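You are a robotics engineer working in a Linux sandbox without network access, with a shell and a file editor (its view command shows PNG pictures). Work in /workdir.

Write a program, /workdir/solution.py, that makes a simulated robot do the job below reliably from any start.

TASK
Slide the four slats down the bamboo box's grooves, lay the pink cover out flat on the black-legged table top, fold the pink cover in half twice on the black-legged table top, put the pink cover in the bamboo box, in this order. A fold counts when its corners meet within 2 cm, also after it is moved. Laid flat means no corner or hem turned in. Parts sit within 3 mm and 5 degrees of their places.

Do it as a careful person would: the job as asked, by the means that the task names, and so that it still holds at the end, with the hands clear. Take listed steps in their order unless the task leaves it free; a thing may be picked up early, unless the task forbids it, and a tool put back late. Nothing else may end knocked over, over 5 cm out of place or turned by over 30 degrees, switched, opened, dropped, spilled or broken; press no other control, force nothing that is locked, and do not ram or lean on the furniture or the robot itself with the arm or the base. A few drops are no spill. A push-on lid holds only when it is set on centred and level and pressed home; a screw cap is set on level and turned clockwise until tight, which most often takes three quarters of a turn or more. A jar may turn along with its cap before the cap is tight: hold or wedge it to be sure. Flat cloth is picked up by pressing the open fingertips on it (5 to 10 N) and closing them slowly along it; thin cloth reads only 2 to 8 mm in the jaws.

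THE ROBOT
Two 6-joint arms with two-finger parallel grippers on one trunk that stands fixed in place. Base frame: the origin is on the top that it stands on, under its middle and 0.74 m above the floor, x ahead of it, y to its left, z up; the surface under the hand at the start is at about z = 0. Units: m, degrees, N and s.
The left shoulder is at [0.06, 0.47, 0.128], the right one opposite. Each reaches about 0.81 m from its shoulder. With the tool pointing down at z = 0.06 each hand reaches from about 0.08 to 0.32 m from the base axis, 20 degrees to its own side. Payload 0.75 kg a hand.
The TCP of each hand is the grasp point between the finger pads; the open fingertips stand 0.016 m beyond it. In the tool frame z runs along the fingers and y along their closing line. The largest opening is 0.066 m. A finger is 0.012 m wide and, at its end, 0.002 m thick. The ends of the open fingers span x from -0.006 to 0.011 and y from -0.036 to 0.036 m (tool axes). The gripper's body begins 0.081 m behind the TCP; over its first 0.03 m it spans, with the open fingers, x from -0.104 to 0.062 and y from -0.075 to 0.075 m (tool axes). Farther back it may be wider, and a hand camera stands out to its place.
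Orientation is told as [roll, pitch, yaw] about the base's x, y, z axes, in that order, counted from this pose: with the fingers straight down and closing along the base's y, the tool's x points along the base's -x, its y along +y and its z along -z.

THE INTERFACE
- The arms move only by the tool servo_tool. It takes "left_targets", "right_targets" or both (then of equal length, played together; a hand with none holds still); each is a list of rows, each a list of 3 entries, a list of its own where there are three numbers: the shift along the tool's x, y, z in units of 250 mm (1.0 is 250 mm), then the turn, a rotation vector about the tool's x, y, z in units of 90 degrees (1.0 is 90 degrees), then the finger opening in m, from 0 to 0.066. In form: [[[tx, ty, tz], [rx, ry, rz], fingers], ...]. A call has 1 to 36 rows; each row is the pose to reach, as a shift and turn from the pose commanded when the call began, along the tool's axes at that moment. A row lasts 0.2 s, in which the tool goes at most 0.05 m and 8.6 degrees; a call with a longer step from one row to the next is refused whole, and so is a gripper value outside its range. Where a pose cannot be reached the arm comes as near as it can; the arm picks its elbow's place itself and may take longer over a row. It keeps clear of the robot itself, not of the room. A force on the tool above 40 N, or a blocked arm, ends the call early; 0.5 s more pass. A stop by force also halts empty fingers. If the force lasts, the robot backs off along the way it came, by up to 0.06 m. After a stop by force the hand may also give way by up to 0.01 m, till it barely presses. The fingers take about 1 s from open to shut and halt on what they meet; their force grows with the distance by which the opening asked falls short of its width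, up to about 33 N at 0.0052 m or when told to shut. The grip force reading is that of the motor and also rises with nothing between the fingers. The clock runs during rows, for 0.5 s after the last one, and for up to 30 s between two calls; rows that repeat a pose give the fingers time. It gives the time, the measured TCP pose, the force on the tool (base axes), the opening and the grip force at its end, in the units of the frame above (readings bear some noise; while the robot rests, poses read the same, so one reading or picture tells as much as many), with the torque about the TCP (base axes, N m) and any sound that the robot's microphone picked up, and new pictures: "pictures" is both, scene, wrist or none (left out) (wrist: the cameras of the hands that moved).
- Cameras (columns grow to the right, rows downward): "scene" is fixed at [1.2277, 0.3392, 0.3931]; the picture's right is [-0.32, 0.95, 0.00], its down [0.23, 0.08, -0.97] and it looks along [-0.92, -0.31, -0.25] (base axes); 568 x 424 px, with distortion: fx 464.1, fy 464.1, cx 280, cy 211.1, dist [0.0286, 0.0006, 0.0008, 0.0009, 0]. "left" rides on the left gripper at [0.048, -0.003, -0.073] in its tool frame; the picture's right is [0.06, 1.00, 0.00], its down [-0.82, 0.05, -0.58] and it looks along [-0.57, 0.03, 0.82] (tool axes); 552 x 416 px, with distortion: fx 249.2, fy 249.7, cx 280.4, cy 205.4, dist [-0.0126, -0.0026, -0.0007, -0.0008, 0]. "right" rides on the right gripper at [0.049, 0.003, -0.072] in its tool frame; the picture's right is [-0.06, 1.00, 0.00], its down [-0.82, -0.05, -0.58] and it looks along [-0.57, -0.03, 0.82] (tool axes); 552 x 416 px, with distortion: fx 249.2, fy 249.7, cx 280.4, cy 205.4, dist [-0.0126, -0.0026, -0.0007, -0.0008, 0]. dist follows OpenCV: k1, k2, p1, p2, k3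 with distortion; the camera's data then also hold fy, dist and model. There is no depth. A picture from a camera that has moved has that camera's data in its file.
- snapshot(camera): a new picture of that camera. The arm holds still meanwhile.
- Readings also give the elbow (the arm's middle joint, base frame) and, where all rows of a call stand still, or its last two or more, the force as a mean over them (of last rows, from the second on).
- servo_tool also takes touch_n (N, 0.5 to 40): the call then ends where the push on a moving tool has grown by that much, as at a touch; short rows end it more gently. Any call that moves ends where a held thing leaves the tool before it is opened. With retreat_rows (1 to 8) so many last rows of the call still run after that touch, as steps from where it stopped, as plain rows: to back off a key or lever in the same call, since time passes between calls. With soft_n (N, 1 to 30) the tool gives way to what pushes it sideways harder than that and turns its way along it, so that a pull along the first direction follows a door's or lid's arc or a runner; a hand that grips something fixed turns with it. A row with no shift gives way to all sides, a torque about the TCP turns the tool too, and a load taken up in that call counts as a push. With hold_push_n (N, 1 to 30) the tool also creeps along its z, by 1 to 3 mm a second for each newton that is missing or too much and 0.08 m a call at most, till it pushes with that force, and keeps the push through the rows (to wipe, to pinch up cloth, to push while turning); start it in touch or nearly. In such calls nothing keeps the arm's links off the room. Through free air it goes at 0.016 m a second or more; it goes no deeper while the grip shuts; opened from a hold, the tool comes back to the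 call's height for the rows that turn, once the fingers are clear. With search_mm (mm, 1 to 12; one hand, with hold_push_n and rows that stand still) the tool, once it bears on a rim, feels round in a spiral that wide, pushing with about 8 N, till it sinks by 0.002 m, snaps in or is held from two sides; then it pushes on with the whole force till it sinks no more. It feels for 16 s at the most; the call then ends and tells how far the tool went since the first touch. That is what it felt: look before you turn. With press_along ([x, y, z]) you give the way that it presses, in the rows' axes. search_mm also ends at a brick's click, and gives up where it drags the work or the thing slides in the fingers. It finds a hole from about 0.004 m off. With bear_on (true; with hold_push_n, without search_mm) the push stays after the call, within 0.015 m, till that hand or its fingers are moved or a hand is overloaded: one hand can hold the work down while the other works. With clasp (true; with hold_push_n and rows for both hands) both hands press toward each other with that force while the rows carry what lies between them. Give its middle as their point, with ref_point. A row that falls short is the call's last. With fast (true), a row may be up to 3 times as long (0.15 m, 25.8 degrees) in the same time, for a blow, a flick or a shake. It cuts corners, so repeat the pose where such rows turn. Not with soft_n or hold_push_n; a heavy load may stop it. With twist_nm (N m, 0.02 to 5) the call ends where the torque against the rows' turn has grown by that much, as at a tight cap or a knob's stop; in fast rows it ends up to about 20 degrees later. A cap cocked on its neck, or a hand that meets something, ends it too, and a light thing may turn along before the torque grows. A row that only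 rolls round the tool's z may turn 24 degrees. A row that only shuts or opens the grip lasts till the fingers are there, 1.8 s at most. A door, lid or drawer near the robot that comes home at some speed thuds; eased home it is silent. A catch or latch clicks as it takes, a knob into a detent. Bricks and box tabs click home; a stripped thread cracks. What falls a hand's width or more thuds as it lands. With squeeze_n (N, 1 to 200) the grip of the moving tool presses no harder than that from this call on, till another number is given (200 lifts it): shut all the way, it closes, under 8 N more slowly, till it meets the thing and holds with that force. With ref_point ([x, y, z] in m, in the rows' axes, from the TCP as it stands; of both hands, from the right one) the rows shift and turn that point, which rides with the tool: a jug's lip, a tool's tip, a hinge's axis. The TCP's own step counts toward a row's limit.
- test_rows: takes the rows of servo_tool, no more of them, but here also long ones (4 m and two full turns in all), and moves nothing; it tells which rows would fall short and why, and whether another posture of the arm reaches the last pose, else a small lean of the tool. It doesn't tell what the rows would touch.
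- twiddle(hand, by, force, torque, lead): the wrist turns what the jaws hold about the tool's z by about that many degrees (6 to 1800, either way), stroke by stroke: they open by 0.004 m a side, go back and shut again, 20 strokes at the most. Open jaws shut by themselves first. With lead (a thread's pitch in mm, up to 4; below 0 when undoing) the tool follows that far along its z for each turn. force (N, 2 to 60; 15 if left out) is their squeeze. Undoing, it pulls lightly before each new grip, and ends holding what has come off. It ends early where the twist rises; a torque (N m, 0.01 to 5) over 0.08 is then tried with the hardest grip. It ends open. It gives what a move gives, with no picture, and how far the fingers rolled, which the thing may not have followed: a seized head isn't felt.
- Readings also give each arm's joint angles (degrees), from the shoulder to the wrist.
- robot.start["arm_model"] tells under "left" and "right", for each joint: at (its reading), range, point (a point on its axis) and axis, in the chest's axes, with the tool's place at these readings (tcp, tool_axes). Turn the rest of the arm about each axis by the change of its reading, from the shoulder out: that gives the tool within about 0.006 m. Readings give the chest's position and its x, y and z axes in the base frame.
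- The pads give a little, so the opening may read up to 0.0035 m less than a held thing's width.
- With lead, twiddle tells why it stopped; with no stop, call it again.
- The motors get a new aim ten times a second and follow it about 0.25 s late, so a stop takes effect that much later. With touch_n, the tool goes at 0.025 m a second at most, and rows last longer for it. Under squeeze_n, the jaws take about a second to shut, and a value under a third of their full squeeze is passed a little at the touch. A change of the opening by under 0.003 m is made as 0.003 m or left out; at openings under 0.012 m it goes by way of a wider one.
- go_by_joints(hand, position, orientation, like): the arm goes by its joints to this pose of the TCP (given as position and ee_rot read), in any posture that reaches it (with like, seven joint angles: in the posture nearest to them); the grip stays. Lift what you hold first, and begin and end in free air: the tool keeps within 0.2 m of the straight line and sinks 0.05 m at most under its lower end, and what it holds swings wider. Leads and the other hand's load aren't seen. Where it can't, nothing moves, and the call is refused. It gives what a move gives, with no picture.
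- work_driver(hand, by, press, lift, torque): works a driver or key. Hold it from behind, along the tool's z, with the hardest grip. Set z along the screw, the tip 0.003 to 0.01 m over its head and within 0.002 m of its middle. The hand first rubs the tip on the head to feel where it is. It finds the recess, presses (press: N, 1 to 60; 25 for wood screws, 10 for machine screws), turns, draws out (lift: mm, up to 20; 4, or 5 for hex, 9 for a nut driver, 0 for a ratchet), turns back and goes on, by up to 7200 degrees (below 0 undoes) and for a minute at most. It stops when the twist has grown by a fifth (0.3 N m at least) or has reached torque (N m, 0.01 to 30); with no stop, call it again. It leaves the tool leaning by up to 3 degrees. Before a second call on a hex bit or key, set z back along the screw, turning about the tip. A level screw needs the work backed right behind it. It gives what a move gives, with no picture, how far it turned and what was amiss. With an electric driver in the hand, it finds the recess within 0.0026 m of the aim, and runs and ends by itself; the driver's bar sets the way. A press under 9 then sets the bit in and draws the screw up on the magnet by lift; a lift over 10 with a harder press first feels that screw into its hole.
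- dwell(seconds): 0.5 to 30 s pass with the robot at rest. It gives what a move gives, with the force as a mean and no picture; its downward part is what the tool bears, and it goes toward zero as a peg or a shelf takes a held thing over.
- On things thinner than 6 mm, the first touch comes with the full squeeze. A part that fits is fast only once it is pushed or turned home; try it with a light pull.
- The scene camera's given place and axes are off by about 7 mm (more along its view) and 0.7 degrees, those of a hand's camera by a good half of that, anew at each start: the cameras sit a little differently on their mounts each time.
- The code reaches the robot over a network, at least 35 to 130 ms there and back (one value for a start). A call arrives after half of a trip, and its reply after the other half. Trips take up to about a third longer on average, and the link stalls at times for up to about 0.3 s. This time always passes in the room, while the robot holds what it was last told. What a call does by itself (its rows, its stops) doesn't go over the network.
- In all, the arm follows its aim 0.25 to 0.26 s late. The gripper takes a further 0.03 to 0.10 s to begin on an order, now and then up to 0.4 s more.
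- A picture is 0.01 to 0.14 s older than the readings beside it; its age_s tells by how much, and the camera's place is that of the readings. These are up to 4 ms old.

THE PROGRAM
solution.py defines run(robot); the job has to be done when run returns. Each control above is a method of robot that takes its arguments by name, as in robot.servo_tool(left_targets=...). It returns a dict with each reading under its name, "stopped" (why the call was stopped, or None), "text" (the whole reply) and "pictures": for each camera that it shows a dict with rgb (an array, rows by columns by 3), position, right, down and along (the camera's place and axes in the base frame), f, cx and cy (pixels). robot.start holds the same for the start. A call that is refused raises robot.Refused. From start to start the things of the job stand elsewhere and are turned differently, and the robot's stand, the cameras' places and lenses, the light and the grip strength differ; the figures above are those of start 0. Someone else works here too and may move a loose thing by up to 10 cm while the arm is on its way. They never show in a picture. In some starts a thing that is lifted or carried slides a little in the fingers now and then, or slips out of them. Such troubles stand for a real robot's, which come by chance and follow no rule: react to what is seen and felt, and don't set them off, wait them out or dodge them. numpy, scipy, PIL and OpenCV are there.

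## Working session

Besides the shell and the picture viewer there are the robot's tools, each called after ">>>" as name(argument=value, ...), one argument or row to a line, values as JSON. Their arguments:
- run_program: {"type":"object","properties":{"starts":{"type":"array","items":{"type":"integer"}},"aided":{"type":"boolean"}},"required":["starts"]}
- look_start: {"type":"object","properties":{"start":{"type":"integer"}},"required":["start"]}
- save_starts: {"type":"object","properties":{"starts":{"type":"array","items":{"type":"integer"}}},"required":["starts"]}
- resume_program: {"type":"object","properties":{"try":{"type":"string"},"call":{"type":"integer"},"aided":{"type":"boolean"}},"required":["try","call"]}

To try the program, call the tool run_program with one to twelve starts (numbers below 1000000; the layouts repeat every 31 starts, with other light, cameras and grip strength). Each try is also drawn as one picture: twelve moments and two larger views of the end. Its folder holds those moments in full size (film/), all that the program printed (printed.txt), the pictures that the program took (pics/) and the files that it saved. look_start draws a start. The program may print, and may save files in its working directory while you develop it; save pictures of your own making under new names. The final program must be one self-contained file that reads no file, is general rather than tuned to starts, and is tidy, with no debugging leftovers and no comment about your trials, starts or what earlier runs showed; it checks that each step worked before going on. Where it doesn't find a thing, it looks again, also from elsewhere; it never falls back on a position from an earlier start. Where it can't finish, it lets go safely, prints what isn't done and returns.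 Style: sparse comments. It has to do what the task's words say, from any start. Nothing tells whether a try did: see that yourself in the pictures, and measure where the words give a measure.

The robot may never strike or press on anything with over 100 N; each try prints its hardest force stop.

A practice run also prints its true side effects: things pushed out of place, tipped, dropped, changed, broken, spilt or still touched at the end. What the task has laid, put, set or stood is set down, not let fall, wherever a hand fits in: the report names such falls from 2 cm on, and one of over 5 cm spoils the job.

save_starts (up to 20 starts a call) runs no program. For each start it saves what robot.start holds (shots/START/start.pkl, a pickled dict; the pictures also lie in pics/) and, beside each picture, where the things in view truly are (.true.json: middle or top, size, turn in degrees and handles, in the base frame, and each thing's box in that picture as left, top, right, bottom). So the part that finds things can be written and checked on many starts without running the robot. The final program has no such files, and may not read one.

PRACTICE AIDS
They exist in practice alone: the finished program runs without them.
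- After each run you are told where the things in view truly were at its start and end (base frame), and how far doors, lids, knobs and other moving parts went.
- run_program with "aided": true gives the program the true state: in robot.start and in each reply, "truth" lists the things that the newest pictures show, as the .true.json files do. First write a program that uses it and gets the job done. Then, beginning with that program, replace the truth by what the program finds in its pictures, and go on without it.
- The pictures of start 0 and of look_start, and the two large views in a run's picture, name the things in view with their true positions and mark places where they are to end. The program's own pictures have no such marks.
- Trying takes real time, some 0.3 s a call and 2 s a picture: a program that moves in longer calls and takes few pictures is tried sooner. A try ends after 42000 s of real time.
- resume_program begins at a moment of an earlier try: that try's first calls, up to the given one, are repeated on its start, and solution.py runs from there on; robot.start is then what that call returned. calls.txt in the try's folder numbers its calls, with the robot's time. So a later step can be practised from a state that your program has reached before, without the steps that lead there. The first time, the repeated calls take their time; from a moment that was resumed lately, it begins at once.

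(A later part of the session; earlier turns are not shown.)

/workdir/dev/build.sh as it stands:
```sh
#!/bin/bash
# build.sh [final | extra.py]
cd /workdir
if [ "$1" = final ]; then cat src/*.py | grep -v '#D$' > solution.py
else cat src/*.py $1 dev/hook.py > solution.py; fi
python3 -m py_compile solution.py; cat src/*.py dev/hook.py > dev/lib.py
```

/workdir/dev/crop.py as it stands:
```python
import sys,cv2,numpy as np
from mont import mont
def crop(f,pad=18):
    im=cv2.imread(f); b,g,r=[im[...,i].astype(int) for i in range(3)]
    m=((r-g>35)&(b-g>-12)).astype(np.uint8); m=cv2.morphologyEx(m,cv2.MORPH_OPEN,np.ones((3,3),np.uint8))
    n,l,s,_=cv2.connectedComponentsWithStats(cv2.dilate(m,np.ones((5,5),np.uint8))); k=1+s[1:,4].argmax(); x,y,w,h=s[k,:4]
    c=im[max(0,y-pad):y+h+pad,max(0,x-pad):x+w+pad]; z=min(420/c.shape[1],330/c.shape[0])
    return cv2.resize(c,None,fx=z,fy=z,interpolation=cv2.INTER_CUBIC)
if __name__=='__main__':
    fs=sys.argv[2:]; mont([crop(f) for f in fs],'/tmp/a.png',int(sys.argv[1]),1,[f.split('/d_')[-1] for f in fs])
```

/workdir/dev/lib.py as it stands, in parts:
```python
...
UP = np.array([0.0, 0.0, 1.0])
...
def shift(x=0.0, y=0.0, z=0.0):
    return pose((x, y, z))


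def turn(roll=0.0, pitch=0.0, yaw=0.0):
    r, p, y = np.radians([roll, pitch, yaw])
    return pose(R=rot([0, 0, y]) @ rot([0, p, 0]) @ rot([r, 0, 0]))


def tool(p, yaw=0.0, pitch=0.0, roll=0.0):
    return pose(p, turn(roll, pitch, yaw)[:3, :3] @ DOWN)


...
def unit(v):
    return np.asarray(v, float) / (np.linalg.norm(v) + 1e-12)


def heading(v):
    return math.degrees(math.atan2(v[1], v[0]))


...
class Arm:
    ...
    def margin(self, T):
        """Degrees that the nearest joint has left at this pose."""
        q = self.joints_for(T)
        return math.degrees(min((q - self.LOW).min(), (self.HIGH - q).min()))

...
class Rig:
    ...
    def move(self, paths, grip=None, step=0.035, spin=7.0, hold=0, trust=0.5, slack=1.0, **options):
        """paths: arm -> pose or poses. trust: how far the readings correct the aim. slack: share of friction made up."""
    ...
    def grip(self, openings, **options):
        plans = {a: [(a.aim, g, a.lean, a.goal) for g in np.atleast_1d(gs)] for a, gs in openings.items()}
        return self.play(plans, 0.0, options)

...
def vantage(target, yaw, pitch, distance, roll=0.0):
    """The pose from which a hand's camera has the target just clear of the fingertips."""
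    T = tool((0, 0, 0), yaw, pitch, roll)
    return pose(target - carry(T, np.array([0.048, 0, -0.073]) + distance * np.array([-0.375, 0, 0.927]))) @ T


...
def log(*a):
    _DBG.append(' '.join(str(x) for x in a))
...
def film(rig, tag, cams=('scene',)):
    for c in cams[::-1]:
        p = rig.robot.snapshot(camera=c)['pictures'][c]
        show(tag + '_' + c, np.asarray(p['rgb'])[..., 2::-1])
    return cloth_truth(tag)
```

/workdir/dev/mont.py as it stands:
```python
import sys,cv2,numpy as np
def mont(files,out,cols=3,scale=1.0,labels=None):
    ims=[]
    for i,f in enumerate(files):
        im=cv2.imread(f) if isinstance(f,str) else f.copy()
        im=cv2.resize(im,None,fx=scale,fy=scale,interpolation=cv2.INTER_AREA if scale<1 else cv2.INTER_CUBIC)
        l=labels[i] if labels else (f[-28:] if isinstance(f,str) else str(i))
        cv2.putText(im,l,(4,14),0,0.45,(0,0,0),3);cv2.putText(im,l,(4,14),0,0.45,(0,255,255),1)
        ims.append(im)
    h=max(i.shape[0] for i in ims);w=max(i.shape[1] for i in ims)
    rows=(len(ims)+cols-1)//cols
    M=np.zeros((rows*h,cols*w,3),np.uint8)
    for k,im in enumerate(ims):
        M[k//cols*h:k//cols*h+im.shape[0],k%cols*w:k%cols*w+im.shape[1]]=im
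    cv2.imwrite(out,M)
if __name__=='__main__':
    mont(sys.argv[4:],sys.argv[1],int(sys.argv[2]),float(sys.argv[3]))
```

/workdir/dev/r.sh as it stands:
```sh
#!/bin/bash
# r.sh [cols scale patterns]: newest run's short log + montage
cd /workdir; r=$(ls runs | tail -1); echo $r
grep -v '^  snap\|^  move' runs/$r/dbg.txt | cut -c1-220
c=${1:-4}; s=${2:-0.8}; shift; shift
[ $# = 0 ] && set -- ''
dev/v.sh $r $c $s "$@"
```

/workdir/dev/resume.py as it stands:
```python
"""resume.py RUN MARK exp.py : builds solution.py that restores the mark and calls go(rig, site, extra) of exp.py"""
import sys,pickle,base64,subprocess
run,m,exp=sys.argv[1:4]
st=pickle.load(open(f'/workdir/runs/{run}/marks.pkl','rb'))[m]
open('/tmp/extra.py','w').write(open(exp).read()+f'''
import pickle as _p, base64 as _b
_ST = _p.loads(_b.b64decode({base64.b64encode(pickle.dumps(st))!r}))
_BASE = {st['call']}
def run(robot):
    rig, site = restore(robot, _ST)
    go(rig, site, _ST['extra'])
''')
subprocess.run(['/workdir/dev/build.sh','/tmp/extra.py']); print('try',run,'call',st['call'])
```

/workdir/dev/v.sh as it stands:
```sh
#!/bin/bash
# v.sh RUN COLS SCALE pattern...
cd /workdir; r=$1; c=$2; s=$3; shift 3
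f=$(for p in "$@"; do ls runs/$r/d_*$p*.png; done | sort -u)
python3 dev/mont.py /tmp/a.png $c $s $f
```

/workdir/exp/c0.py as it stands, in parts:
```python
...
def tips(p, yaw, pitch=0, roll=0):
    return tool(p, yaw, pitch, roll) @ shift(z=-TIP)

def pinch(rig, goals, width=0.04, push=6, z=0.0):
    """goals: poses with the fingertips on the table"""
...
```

```bash
cd /workdir && dev/r.sh; python3 dev/crop.py 4 runs/022_start2/d_*.png
```

```text
022_start2
[[ 0.99915305  0.04114821  0.          0.32394608]
 [-0.04114821  0.99915305  0.         -0.40039026]
 [ 0.          0.          1.          0.        ]
 [ 0.          0.          0.          1.        ]]
  STOP ['stopped in row 8 (right hand): the held thing left the tool; the commanded pose is now the measured one']
PINCH [('right', 0.0107, [218.0, -206.8, 26.5])]
TRUE slifted [[134, -249, 6], [136, -244, 4], [144, -244, 5], [140, -240, 50]] 0.23 0.065 {}
TRUE shang [[180, -135, 220], [188, -135, 216], [196, -133, 219], [156, -116, 259]] 0.1 0.275 {}
TRUE sin [[286, -383, 155], [293, -383, 149], [301, -382, 152], [259, -363, 190]] 0.09 0.21 {}
TRUE sdown [[234, -490, 13], [245, -489, 12], [250, -493, 17], [242, -482, 53]] 0.23 0.071 {}
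TRUE end [[212, -493, 13], [219, -497, 12], [242, -494, 12], [223, -486, 34]] 0.26 0.051 {}
real time 120 cpu 1
```

View /tmp/a.png

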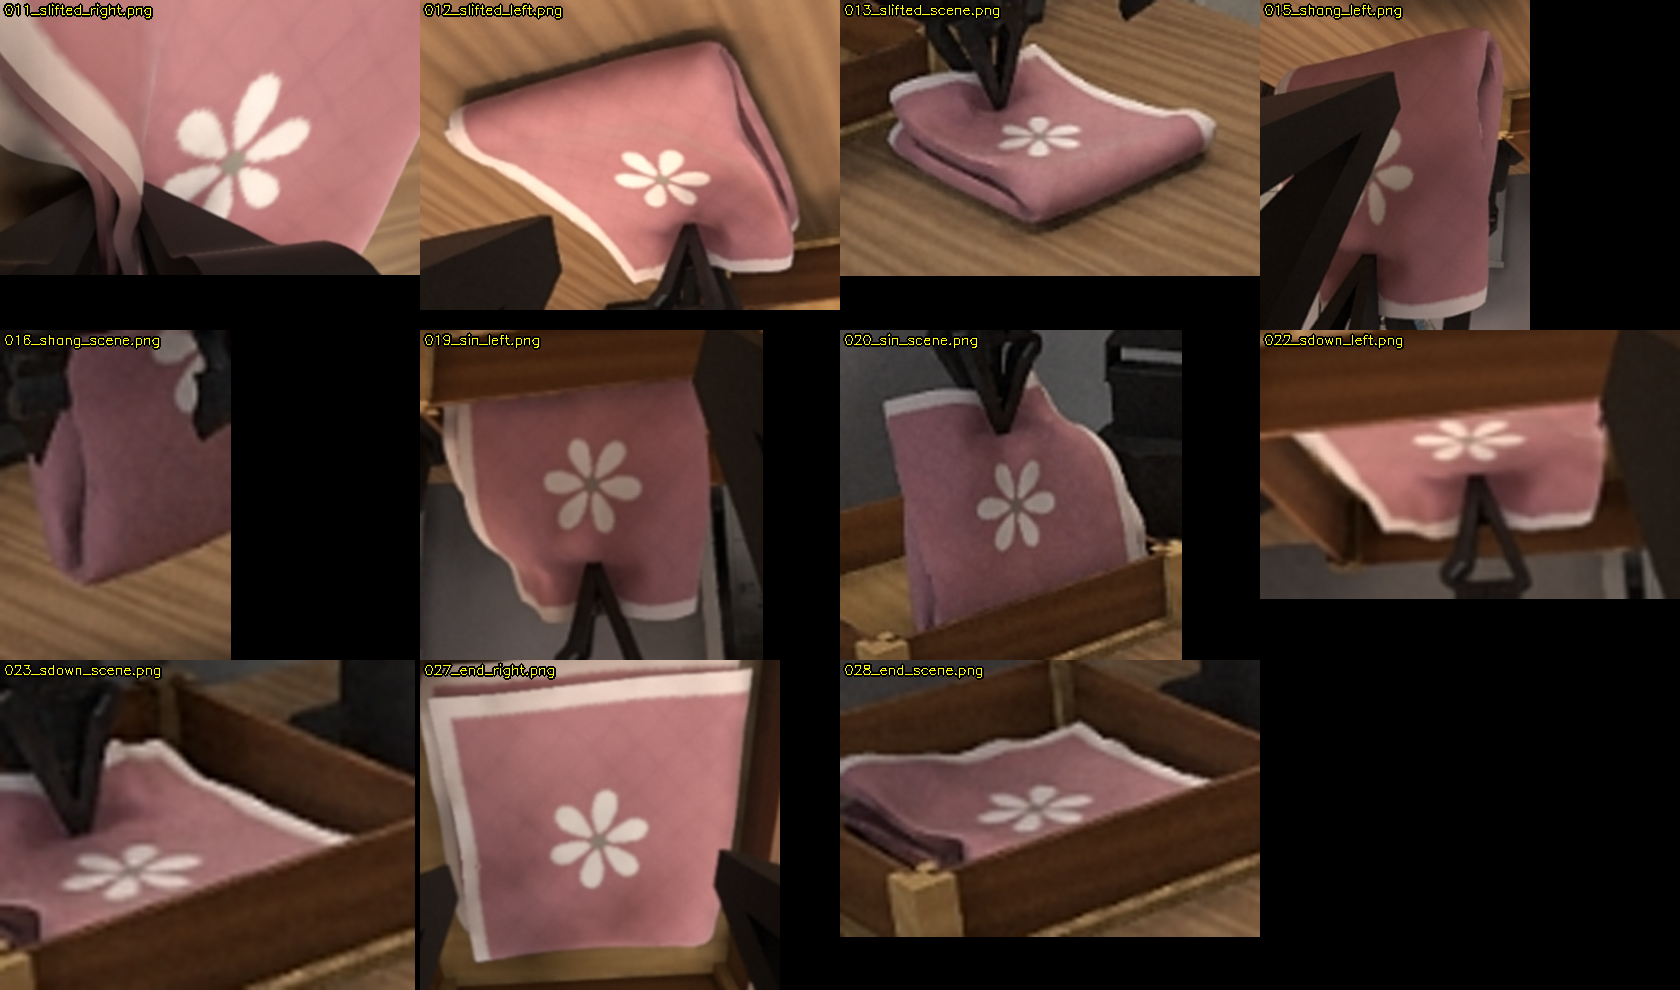

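```bash
cd /workdir && cat >> exp/c0.py <<'E'

def stow2(rig, site, corner, u, lay, flip, w=0.058, d=0.048, roll=14):
    """lay: heading of the lay direction in the box's axes"""
    a = rig.right
    yaw = heading(u) - 90
    g = shift(*(corner * [1, 1, 0] + (d - w / 2) * u)) @ tips((0, 0, 0.007), yaw, 0, roll)
    rig.move({rig.left: tool((0.36, 0.0, 0.25), -100, -25)}, grip=0.066)
    pinch(rig, {a: g}, w)
    rig.move({a: shift(z=0.02) @ g}, step=0.02, trust=0)
    film(rig, 'slifted', ('scene', 'right'))
    p0 = corner * [1, 1, 0] + d * u
    rig.move({a: [tips(p0 + s * u + UP * z, yaw, 0, r) for s, z, r in ((0.02, 0.08, roll), (0.11, 0.2, 8), (0.13, 0.31, 0))]}, step=0.02)
    film(rig, 'shang', ('scene',))
    F = site.places['box'] @ turn(yaw=lay)
    at = lambda s, z, r=0: F @ (tips((s, 0, z), -90, 0, -r) if flip else tips((s, 0, z), 90, 0, r))
    log([round(a.margin(T)) for T in (at(-0.05, 0.31), at(0.08, 0.03))])
    rig.move({a: at(-0.06, 0.31)}, step=0.025, hold=3)
    rig.move({a: at(-0.1, 0.245)}, step=0.02, hold=3)
    film(rig, 'sin', ('scene', 'left'))
    rig.move({a: [at(-0.05, 0.2, 5), at(0.02, 0.13, 10)]}, step=0.012, hold=1)
    film(rig, 'smid', ('scene', 'left'))
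    rig.move({a: [at(0.06, 0.07, 5), at(0.08, 0.03, 0)]}, step=0.012, hold=1)
    film(rig, 'sdown', ('scene', 'left'))
    rig.grip({a: 0.03})
    rig.move({a: shift(z=0.09) @ a.goal}, step=0.02)
    rig.move({a: vantage(F[:3, 3] + [0.02, 0, 0], 0, 5, 0.33)}, grip=0.066, hold=2)
    film(rig, 'end', ('scene', 'right'))
E
cat exp/c0.py > exp/c9.py; cat >> exp/c9.py <<'E'
def go(rig, site, extra):
    site.places['box'] = shift(0.316, -0.404) @ turn(yaw=-2)
    stow2(rig, site, np.array([0.108, -0.22, 0]), unit([1, 1.0, 0]), 45, True)
E
python3 dev/resume.py 021_start2 fold2 exp/c9.py
```

```text
try 021_start2 call 334
```

>>> resume_program(
  try="021_start2",
  call=334,
  aided=true,
)

```text
start 2: the program ran to its end; ended at 636 s after 24 calls; force stops 0; side effects: headrest cover is still touched; picture: runs/023_start2/film.png
truly, at the start (base frame, m): side slat middle [0.296, 0.347, 0.034], turned 19.0 degrees; side slat middle [0.313, 0.3, 0.034], turned 19.0 degrees; side slat middle [0.329, 0.252, 0.034], turned 19.0 degrees; side slat middle [0.345, 0.205, 0.034], turned 19.0 degrees; pink cover middle [0.355, -0.059, 0.021], its own corners [[0.281, 0.054, 0.04], [0.318, -0.106, 0.003], [0.369, -0.193, 0.003], [0.449, 0.079, 0.01]], 32% lying open; black-legged table top top [0.29, -0.05, 0.0], turned -90.0 degrees; bamboo box top [0.305, -0.4, 0.009], turned 0.0 degrees; slat insert middle [0.321, 0.276, 0.012], turned -71.0 degrees; bamboo box middle [0.305, -0.4, 0.031], turned -90.0 degrees; yellow t-shirt middle [0.594, -0.5, 0.035], its own corners (two of the hem, then the upper outer ends) [[0.513, -0.495, 0.002], [0.589, -0.477, 0.001], [0.61, -0.598, 0.001], [0.533, -0.427, 0.003]], the middle of its top edge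 [0.686, -0.552, 0.002], 17% lying open
truly, at the end (base frame, m): side slat middle [0.321, -0.279, 0.035], turned 178.0 degrees; side slat middle [0.441, -0.41, 0.035], turned -92.0 degrees; side slat middle [0.191, -0.398, 0.035], turned -92.0 degrees; side slat middle [0.31, -0.529, 0.035], turned 178.0 degrees; pink cover middle [0.286, -0.405, 0.032], its own corners [[0.402, -0.32, 0.027], [0.381, -0.344, 0.036], [0.147, -0.348, 0.027], [0.408, -0.324, 0.012]], 27% lying open; black-legged table top top [0.29, -0.05, 0.0], turned -90.0 degrees; bamboo box top [0.316, -0.404, 0.009], turned -2.0 degrees; bamboo box middle [0.316, -0.404, 0.031], turned -92.0 degrees; yellow t-shirt middle [0.594, -0.5, 0.035], its own corners (two of the hem, then the upper outer ends) [[0.513, -0.495, 0.002], [0.589, -0.477, 0.001], [0.61, -0.598, 0.001], [0.533, -0.427, 0.003]], the middle of its top edge [0.686, -0.552, 0.002], 17% lying open; slat insert middle [0.316, 0.317, 0.012], turned -71.0 degrees
```

```bash
cd /workdir && dev/r.sh; python3 dev/crop.py 4 runs/023_start2/d_*.png
```

```text
023_start2
PINCH [('right', 0.0089, [120.5, -207.0, 25.8])]
TRUE slifted [[111, -215, 25], [111, -213, 21], [105, -237, 3], [115, -217, 49]] 0.25 0.049 {}
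TRUE shang [[226, -94, 303], [226, -93, 298], [92, -150, 11], [235, -93, 325]] 0.14 0.325 {}
[11, 49]
TRUE sin [[232, -474, 250], [232, -473, 246], [140, -347, 24], [241, -473, 272]] 0.15 0.272 {}
TRUE smid [[324, -395, 138], [323, -395, 133], [145, -348, 30], [336, -393, 158]] 0.2 0.158 {}
TRUE sdown [[364, -355, 34], [363, -354, 30], [147, -348, 27], [373, -355, 56]] 0.25 0.093 {}
TRUE end [[402, -320, 27], [381, -344, 36], [147, -348, 27], [408, -324, 12]] 0.27 0.093 {}
real time 129 cpu 1
```

View /tmp/a.png

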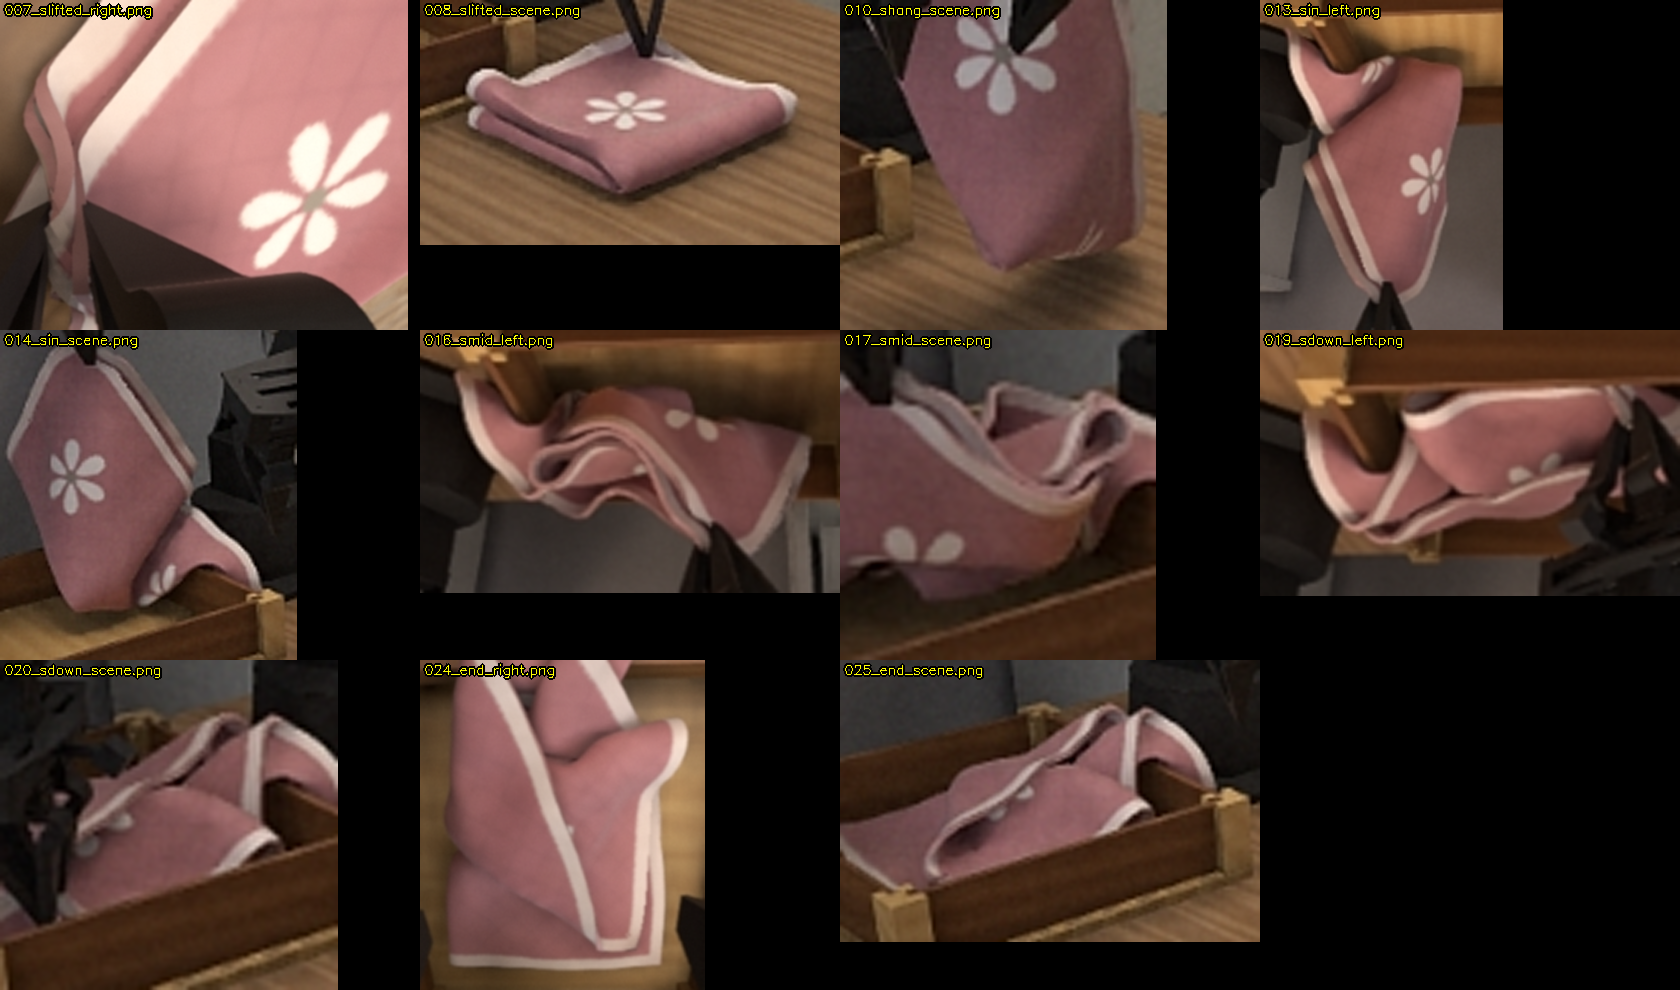

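```bash
cd /workdir && ls && ls src exp dev runs | head -120 && wc -l src/*.py exp/c0.py
```

```text
__pycache__
dev
exp
pics
runs
shots
solution.py
src
start0
dev:
40_slats_v1.txt
an1.py
an2.py
an3.py
base0.py
build.sh
cal.pkl
cal1.pkl
cal_010_1.pkl
cal_010_15.pkl
cal_010_2.pkl
cal_010_9.pkl
cases_011_start1.pkl
cases_011_start15.pkl
cases_011_start2.pkl
cases_011_start9.pkl
cases_012_start15.pkl
cases_012_start2.pkl
cases_012_start3.pkl
cases_012_start4.pkl
cases_012_start5.pkl
cases_012_start6.pkl
crop.py
e1.py
e2.py
e3.py
e4.py
e5.py
ed.py
hook.py
hunt.py
kin0.py
lib.py
m.png
m2.png
m_left.png
m_right.png
mont.py
plot.py
r.sh
replay.py
resume.py
sl.py
sl2.py
state.py
t1.py
t10.py
t11.py
t12.py
t13.py
t14.py
t15.py
t16.py
t17.py
t18.py
t19.py
t2.py
t20.py
t21.py
t22.py
t23.py
t24.py
t3.py
t4.py
t5.py
t6.py
t7.py
t8.py
t9.py
util.py
v.sh
vis0.py

exp:
c0.py
c1.py
c2.py
c3.py
c4.py
c5.py
c6.py
c7.py
c8.py
c9.py

runs:
002_start1
004_start0
005_start31
006_start1
006_start2
006_start3
006_start9
007_start3
008_start1
009_start1
009_start2
009_start5
010_start1
010_start15
010_start2
010_start9
011_start1
011_start15
011_start2
011_start9
012_start15
012_start2
012_start3
012_start4
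012_start5
012_start6
013_start2
013_start3
013_start5
013_start6
014_start10
014_start11
014_start12
   99 src/10_geom.py
  192 src/20_robot.py
  317 src/30_vision.py
  111 src/35_survey.py
  228 src/40_slats.py
    5 src/90_main.py
  163 exp/c0.py
 1115 total
```

```bash
cd /workdir && cat src/10_geom.py src/20_robot.py
```

```text
"""Builds the bamboo box from its four slats, then spreads, folds and stows the pink cover."""
import itertools
import math

import cv2
import numpy as np

OPEN = 0.066
TIP = 0.016
DOWN = np.diag([-1.0, 1.0, -1.0])
UP = np.array([0.0, 0.0, 1.0])


class Failed(Exception):
    pass


# ---------------------------------------------------------------- geometry

def rot(v):
    return cv2.Rodrigues(np.asarray(v, float))[0]


def rotvec(R):
    w = np.array([R[2, 1] - R[1, 2], R[0, 2] - R[2, 0], R[1, 0] - R[0, 1]]) / 2
    sin, cos = np.linalg.norm(w), (np.trace(R) - 1) / 2
    if sin > 1e-6:
        return w * math.atan2(sin, cos) / sin
    return w if cos > 0 else cv2.Rodrigues(np.ascontiguousarray(R))[0].ravel()


def pose(p=(0, 0, 0), R=None):
    T = np.eye(4)
    T[:3, 3] = p
    if R is not None:
        T[:3, :3] = R
    return T


def shift(x=0.0, y=0.0, z=0.0):
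    return pose((x, y, z))


def turn(roll=0.0, pitch=0.0, yaw=0.0):
    r, p, y = np.radians([roll, pitch, yaw])
    return pose(R=rot([0, 0, y]) @ rot([0, p, 0]) @ rot([r, 0, 0]))


def tool(p, yaw=0.0, pitch=0.0, roll=0.0):
    return pose(p, turn(roll, pitch, yaw)[:3, :3] @ DOWN)


def inv(T):
    return pose(-T[:3, :3].T @ T[:3, 3], T[:3, :3].T)


def nudge(v):
    return pose(v[:3], rot(v[3:]))


def gap(A, B):
    """The shift and turn from pose A to pose B, in A's axes."""
    D = inv(A) @ B
    return np.r_[D[:3, 3], rotvec(D[:3, :3])]


def carry(T, points):
    return np.asarray(points, float) @ T[:3, :3].T + T[:3, 3]


def skew(v):
    return np.array([[0, -v[2], v[1]], [v[2], 0, -v[0]], [-v[1], v[0], 0]])


def adjoint(T):
    R = T[:3, :3]
    return np.block([[R, skew(T[:3, 3]) @ R], [np.zeros((3, 3)), R]])


def spread(mm, degrees):
    return np.diag(np.r_[np.ones(3) * mm / 1000, np.radians(np.ones(3) * degrees)] ** 2)


def unit(v):
    return np.asarray(v, float) / (np.linalg.norm(v) + 1e-12)


def heading(v):
    return math.degrees(math.atan2(v[1], v[0]))


def wrap(degrees, period=360.0):
    return (degrees + period / 2) % period - period / 2


def on_table(T):
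    return shift(T[0, 3], T[1, 3]) @ turn(yaw=heading(T[:3, 0]))


# ---------------------------------------------------------------- arms

class Arm:
    """Kinematics of one arm, with its calibration and an estimate of the pose last commanded."""
    UPPER, FORE, HAND = np.array([0.06, 0.0, 0.3]), 0.3, 0.2
    LOW = np.radians([-172, -100, 20, -170, 8, -171])
    HIGH = np.radians([172, 68, 168, 170, 122, 171])

    def __init__(self, name, start):
        self.name = name
        self.shoulder = np.add(start['arm_model'][name]['point'][1], start['chest position'])
        self.side = math.copysign(1, self.shoulder[1])
        self.offsets, self.base, self.mount = np.zeros((3, 6))
        self.lean = np.zeros(6)
        self.update(start)
        self.opening = min(OPEN, self.width + 0.001)
        self.aim = self.command(self.q, self.lean)
        self.goal = self.pose
        self.lens = inv(self.read) @ camera_pose(start['pictures'][name])

    def update(self, reply):
        self.read = pose(reply[self.name + '_position'], turn(*reply[self.name + '_ee_rot'])[:3, :3] @ DOWN)
        self.q = self.solve(self.read)
        self.width = reply[self.name + '_gripper_width']
        self.force = np.array(reply[self.name + '_wrist_force'])

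    def chain(self, q):
        R1 = rot([0, 0, q[0]])
        R2 = R1 @ rot([0, q[1], 0])
        R3 = R1 @ rot([0, q[1] + q[2], 0])
        R4 = R3 @ rot([0, 0, q[3]])
        R5 = R4 @ rot([0, q[4], 0])
        elbow = self.shoulder + R2 @ self.UPPER
        wrist = elbow + self.FORE * R3[:, 2]
        T = pose(wrist + self.HAND * R5[:, 2], R5 @ rot([0, 0, q[5]]))
        axes = np.array([UP, R1[:, 1], R1[:, 1], R3[:, 2], R4[:, 1], R5[:, 2]])
        points = np.array([self.shoulder, self.shoulder, elbow, wrist, wrist, wrist])
        return T, np.vstack([np.cross(axes, T[:3, 3] - points).T, axes.T])

    def solve(self, T):
        w = T[:3, 3] - self.HAND * T[:3, 2] - self.shoulder
        a, b, d = np.linalg.norm(self.UPPER), self.FORE, np.linalg.norm(w)
        swing, line = math.atan2(w[1], w[0]), math.atan2(math.hypot(w[0], w[1]), w[2])
        upper = line - math.acos(np.clip((a * a + d * d - b * b) / (2 * a * d), -1, 1))
        fore = line + math.acos(np.clip((b * b + d * d - a * a) / (2 * b * d), -1, 1))
        lift = upper - math.atan2(self.UPPER[0], self.UPPER[2])
        W = (rot([0, 0, swing]) @ rot([0, fore, 0])).T @ T[:3, :3]
        return np.array([swing, lift, fore - lift, math.atan2(W[1, 2], W[0, 2]),
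                         math.acos(np.clip(W[2, 2], -1, 1)), math.atan2(W[2, 1], -W[2, 0])])

    @property
    def stand(self):
        return pose(self.shoulder) @ nudge(self.base) @ pose(-self.shoulder)

    def true_pose(self, q):
        return self.stand @ self.chain(q + self.offsets)[0]

    def joints_for(self, T):
        return self.solve(inv(self.stand) @ T) - self.offsets

    @property
    def pose(self):
        return self.true_pose(self.q)

    def margin(self, T):
        """Degrees that the nearest joint has left at this pose."""
        q = self.joints_for(T)
        return math.degrees(min((q - self.LOW).min(), (self.HIGH - q).min()))

    def command(self, q, lean):
        """The pose to command so that the soft, sticky joints come to rest at q."""
        reach = -self.chain(q)[1][2, 1]
        sag, play = [0, -3.0 * reach, 0, 0, 0, 0], np.array([0.17, 0.45 + 1.1 * abs(reach), 0.5, 0.2, 0.26, 0.23])
        return self.chain(q + np.radians(sag + play * lean))[0]

    def between(self, A, B):
        """Poses from A to B as a function of 0..1, rolling the way that the last joint allows."""
        axis = np.cross(A[:3, 2], B[:3, 2])
        swing = unit(axis) * math.atan2(np.linalg.norm(axis), A[:3, 2] @ B[:3, 2])
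        rest = (rot(swing) @ A[:3, :3]).T @ B[:3, :3]
        roll = math.atan2(rest[1, 0], rest[0, 0])

        def at(s, roll):
            return pose(A[:3, 3] + s * (B[:3, 3] - A[:3, 3]), rot(s * swing) @ A[:3, :3] @ rot([0, 0, s * roll]))

        last = [self.joints_for(at(s, roll))[5] for s in np.linspace(0, 1, 9)]
        if np.abs(np.diff(last)).max() > math.pi:
            roll -= 2 * math.pi * round((np.unwrap(last)[-1] - last[-1]) / (2 * math.pi))
        return (lambda s: at(s, roll)), math.degrees(math.hypot(np.linalg.norm(swing), roll))


class Rig:
    """Moves both arms along paths given as true poses, and takes pictures."""

    def __init__(self, robot):
        self.robot = robot
        self.left, self.right = Arm('left', robot.start), Arm('right', robot.start)
        self.arms = [self.left, self.right]
        self.stopped = None

    def other(self, arm):
        return self.right if arm is self.left else self.left

    def move(self, paths, grip=None, step=0.035, spin=7.0, hold=0, trust=0.5, slack=1.0, **options):
        """paths: arm -> pose or poses. trust: how far the readings correct the aim. slack: share of friction made up."""
        paths = {a: (p if isinstance(p, list) else [p]) for a, p in paths.items()}
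        tracks = {a: [] for a in paths}
        for i in range(max(map(len, paths.values()))):
            legs, count = {}, 1
            for a, path in paths.items():
                A, B = (tracks[a][-1] if i else a.goal), path[min(i, len(path) - 1)]
                legs[a], angle = a.between(A, B)
                count = max(count, math.ceil(np.linalg.norm(B[:3, 3] - A[:3, 3]) / step), math.ceil(angle / spin))
            for a in paths:
                tracks[a] += [legs[a](k / count) for k in range(1, count + 1)]
        plans = {}
        for a, track in tracks.items():
            q, lean, plans[a] = a.q, a.lean, []
            openings = grip.get(a) if isinstance(grip, dict) else grip
            openings = np.atleast_1d(a.opening if openings is None else openings)
            for k in range(max(len(track) + hold, len(openings))):
                T = track[min(k, len(track) - 1)]
                new = a.joints_for(T)
                lean = np.clip(lean + (new - q) / np.radians(0.06), -1, 1)
                q = new
                plans[a].append((a.command(q, slack * lean), openings[min(k, len(openings) - 1)], lean, T))
        return self.play(plans, trust, options)

    def play(self, plans, trust, options):
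        rows = {a: [] for a in plans}
        for k in range(max(map(len, plans.values()))):
            now = {a: plan[min(k, len(plan) - 1)] for a, plan in plans.items()}
            before = {a: rows[a][-1][0] if k else a.aim for a in plans}
            steps = {a: gap(before[a], now[a][0]) for a in plans}
            count = max(math.ceil(max(np.linalg.norm(v[:3]) / 0.049, np.linalg.norm(v[3:]) / 0.147, 1))
                        for v in steps.values())
            for a in plans:
                rows[a] += [(before[a] @ nudge(steps[a] * j / count), *now[a][1:]) for j in range(1, count + 1)]
        total = len(next(iter(rows.values())))
        size = 1
        first = 0
        while first < total:
            size = min(36, total - first)
            for a in plans:
                turned = np.cumsum([np.linalg.norm(gap(p[0], r[0])[3:]) for p, r in
                                    zip([(a.aim,)] + rows[a][first:], rows[a][first:first + size])])
                size = min(size, int((turned < 2.8).sum()))
            targets = {}
            for a in plans:
                moves = [(gap(a.aim, r[0]), r[1]) for r in rows[a][first:first + size]]
                targets[a.name + '_targets'] = [[(v[:3] / 0.25).tolist(), (v[3:] / (math.pi / 2)).tolist(),
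                                                 float(np.clip(g, 0, OPEN))] for v, g in moves]
            reply = self.robot.servo_tool(**targets, **options)
            first += size
            self.stopped = reply['stopped'] or ('out of reach' if 'out of reach' in reply['text'] else None)
            for a in self.arms:
                a.update(reply)
            for a in plans:
                a.aim, a.opening, a.lean, a.goal = rows[a][first - 1]
                if self.stopped or 'hold_push_n' in options:
                    a.lean, a.goal = np.zeros(6), a.pose
                    a.aim = a.command(a.q, a.lean)
                elif first == total:
                    a.aim = a.aim @ nudge(trust * gap(a.aim, a.command(a.q, a.lean)))
            log('  move', reply['time'], size, self.stopped, *[(a.name[0], r1(a.pose[:3, 3] * 1e3), r1((a.pose - a.goal)[:3, 3] * 1e3), r1(np.degrees(gap(a.goal, a.pose)[3:])), a.width, r1(a.force)) for a in plans])  #D
            if self.stopped:
                log('  STOP', [l for l in reply['text'].split('\n') if not l.startswith(('left_', 'right_', 'time', 'chest')) and 'allow a turn' not in l])  #D
                return False
        return True

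    def settle(self, goals, within=0.001, lever=0.1, tries=6):
        """Corrects in free air till each hand is this close to its goal."""
        for _ in range(tries):
            errors = {a: gap(T, a.pose) for a, T in goals.items()}
            far = {a: goals[a] for a, e in errors.items()
                   if max(np.linalg.norm(e[:3]), lever * np.linalg.norm(e[3:])) > within}
            if not far:
                return True
            for a in far:
                a.aim = a.command(a.q, 0.6 * a.lean)
            if not self.move(far, hold=1, trust=1.0, slack=0.6):
                return False
        return False

    def grip(self, openings, **options):
        plans = {a: [(a.aim, g, a.lean, a.goal) for g in np.atleast_1d(gs)] for a, gs in openings.items()}
        return self.play(plans, 0.0, options)

    def look(self, arm):
        return View(self.robot.snapshot(camera=arm.name)['pictures'][arm.name], arm)
```

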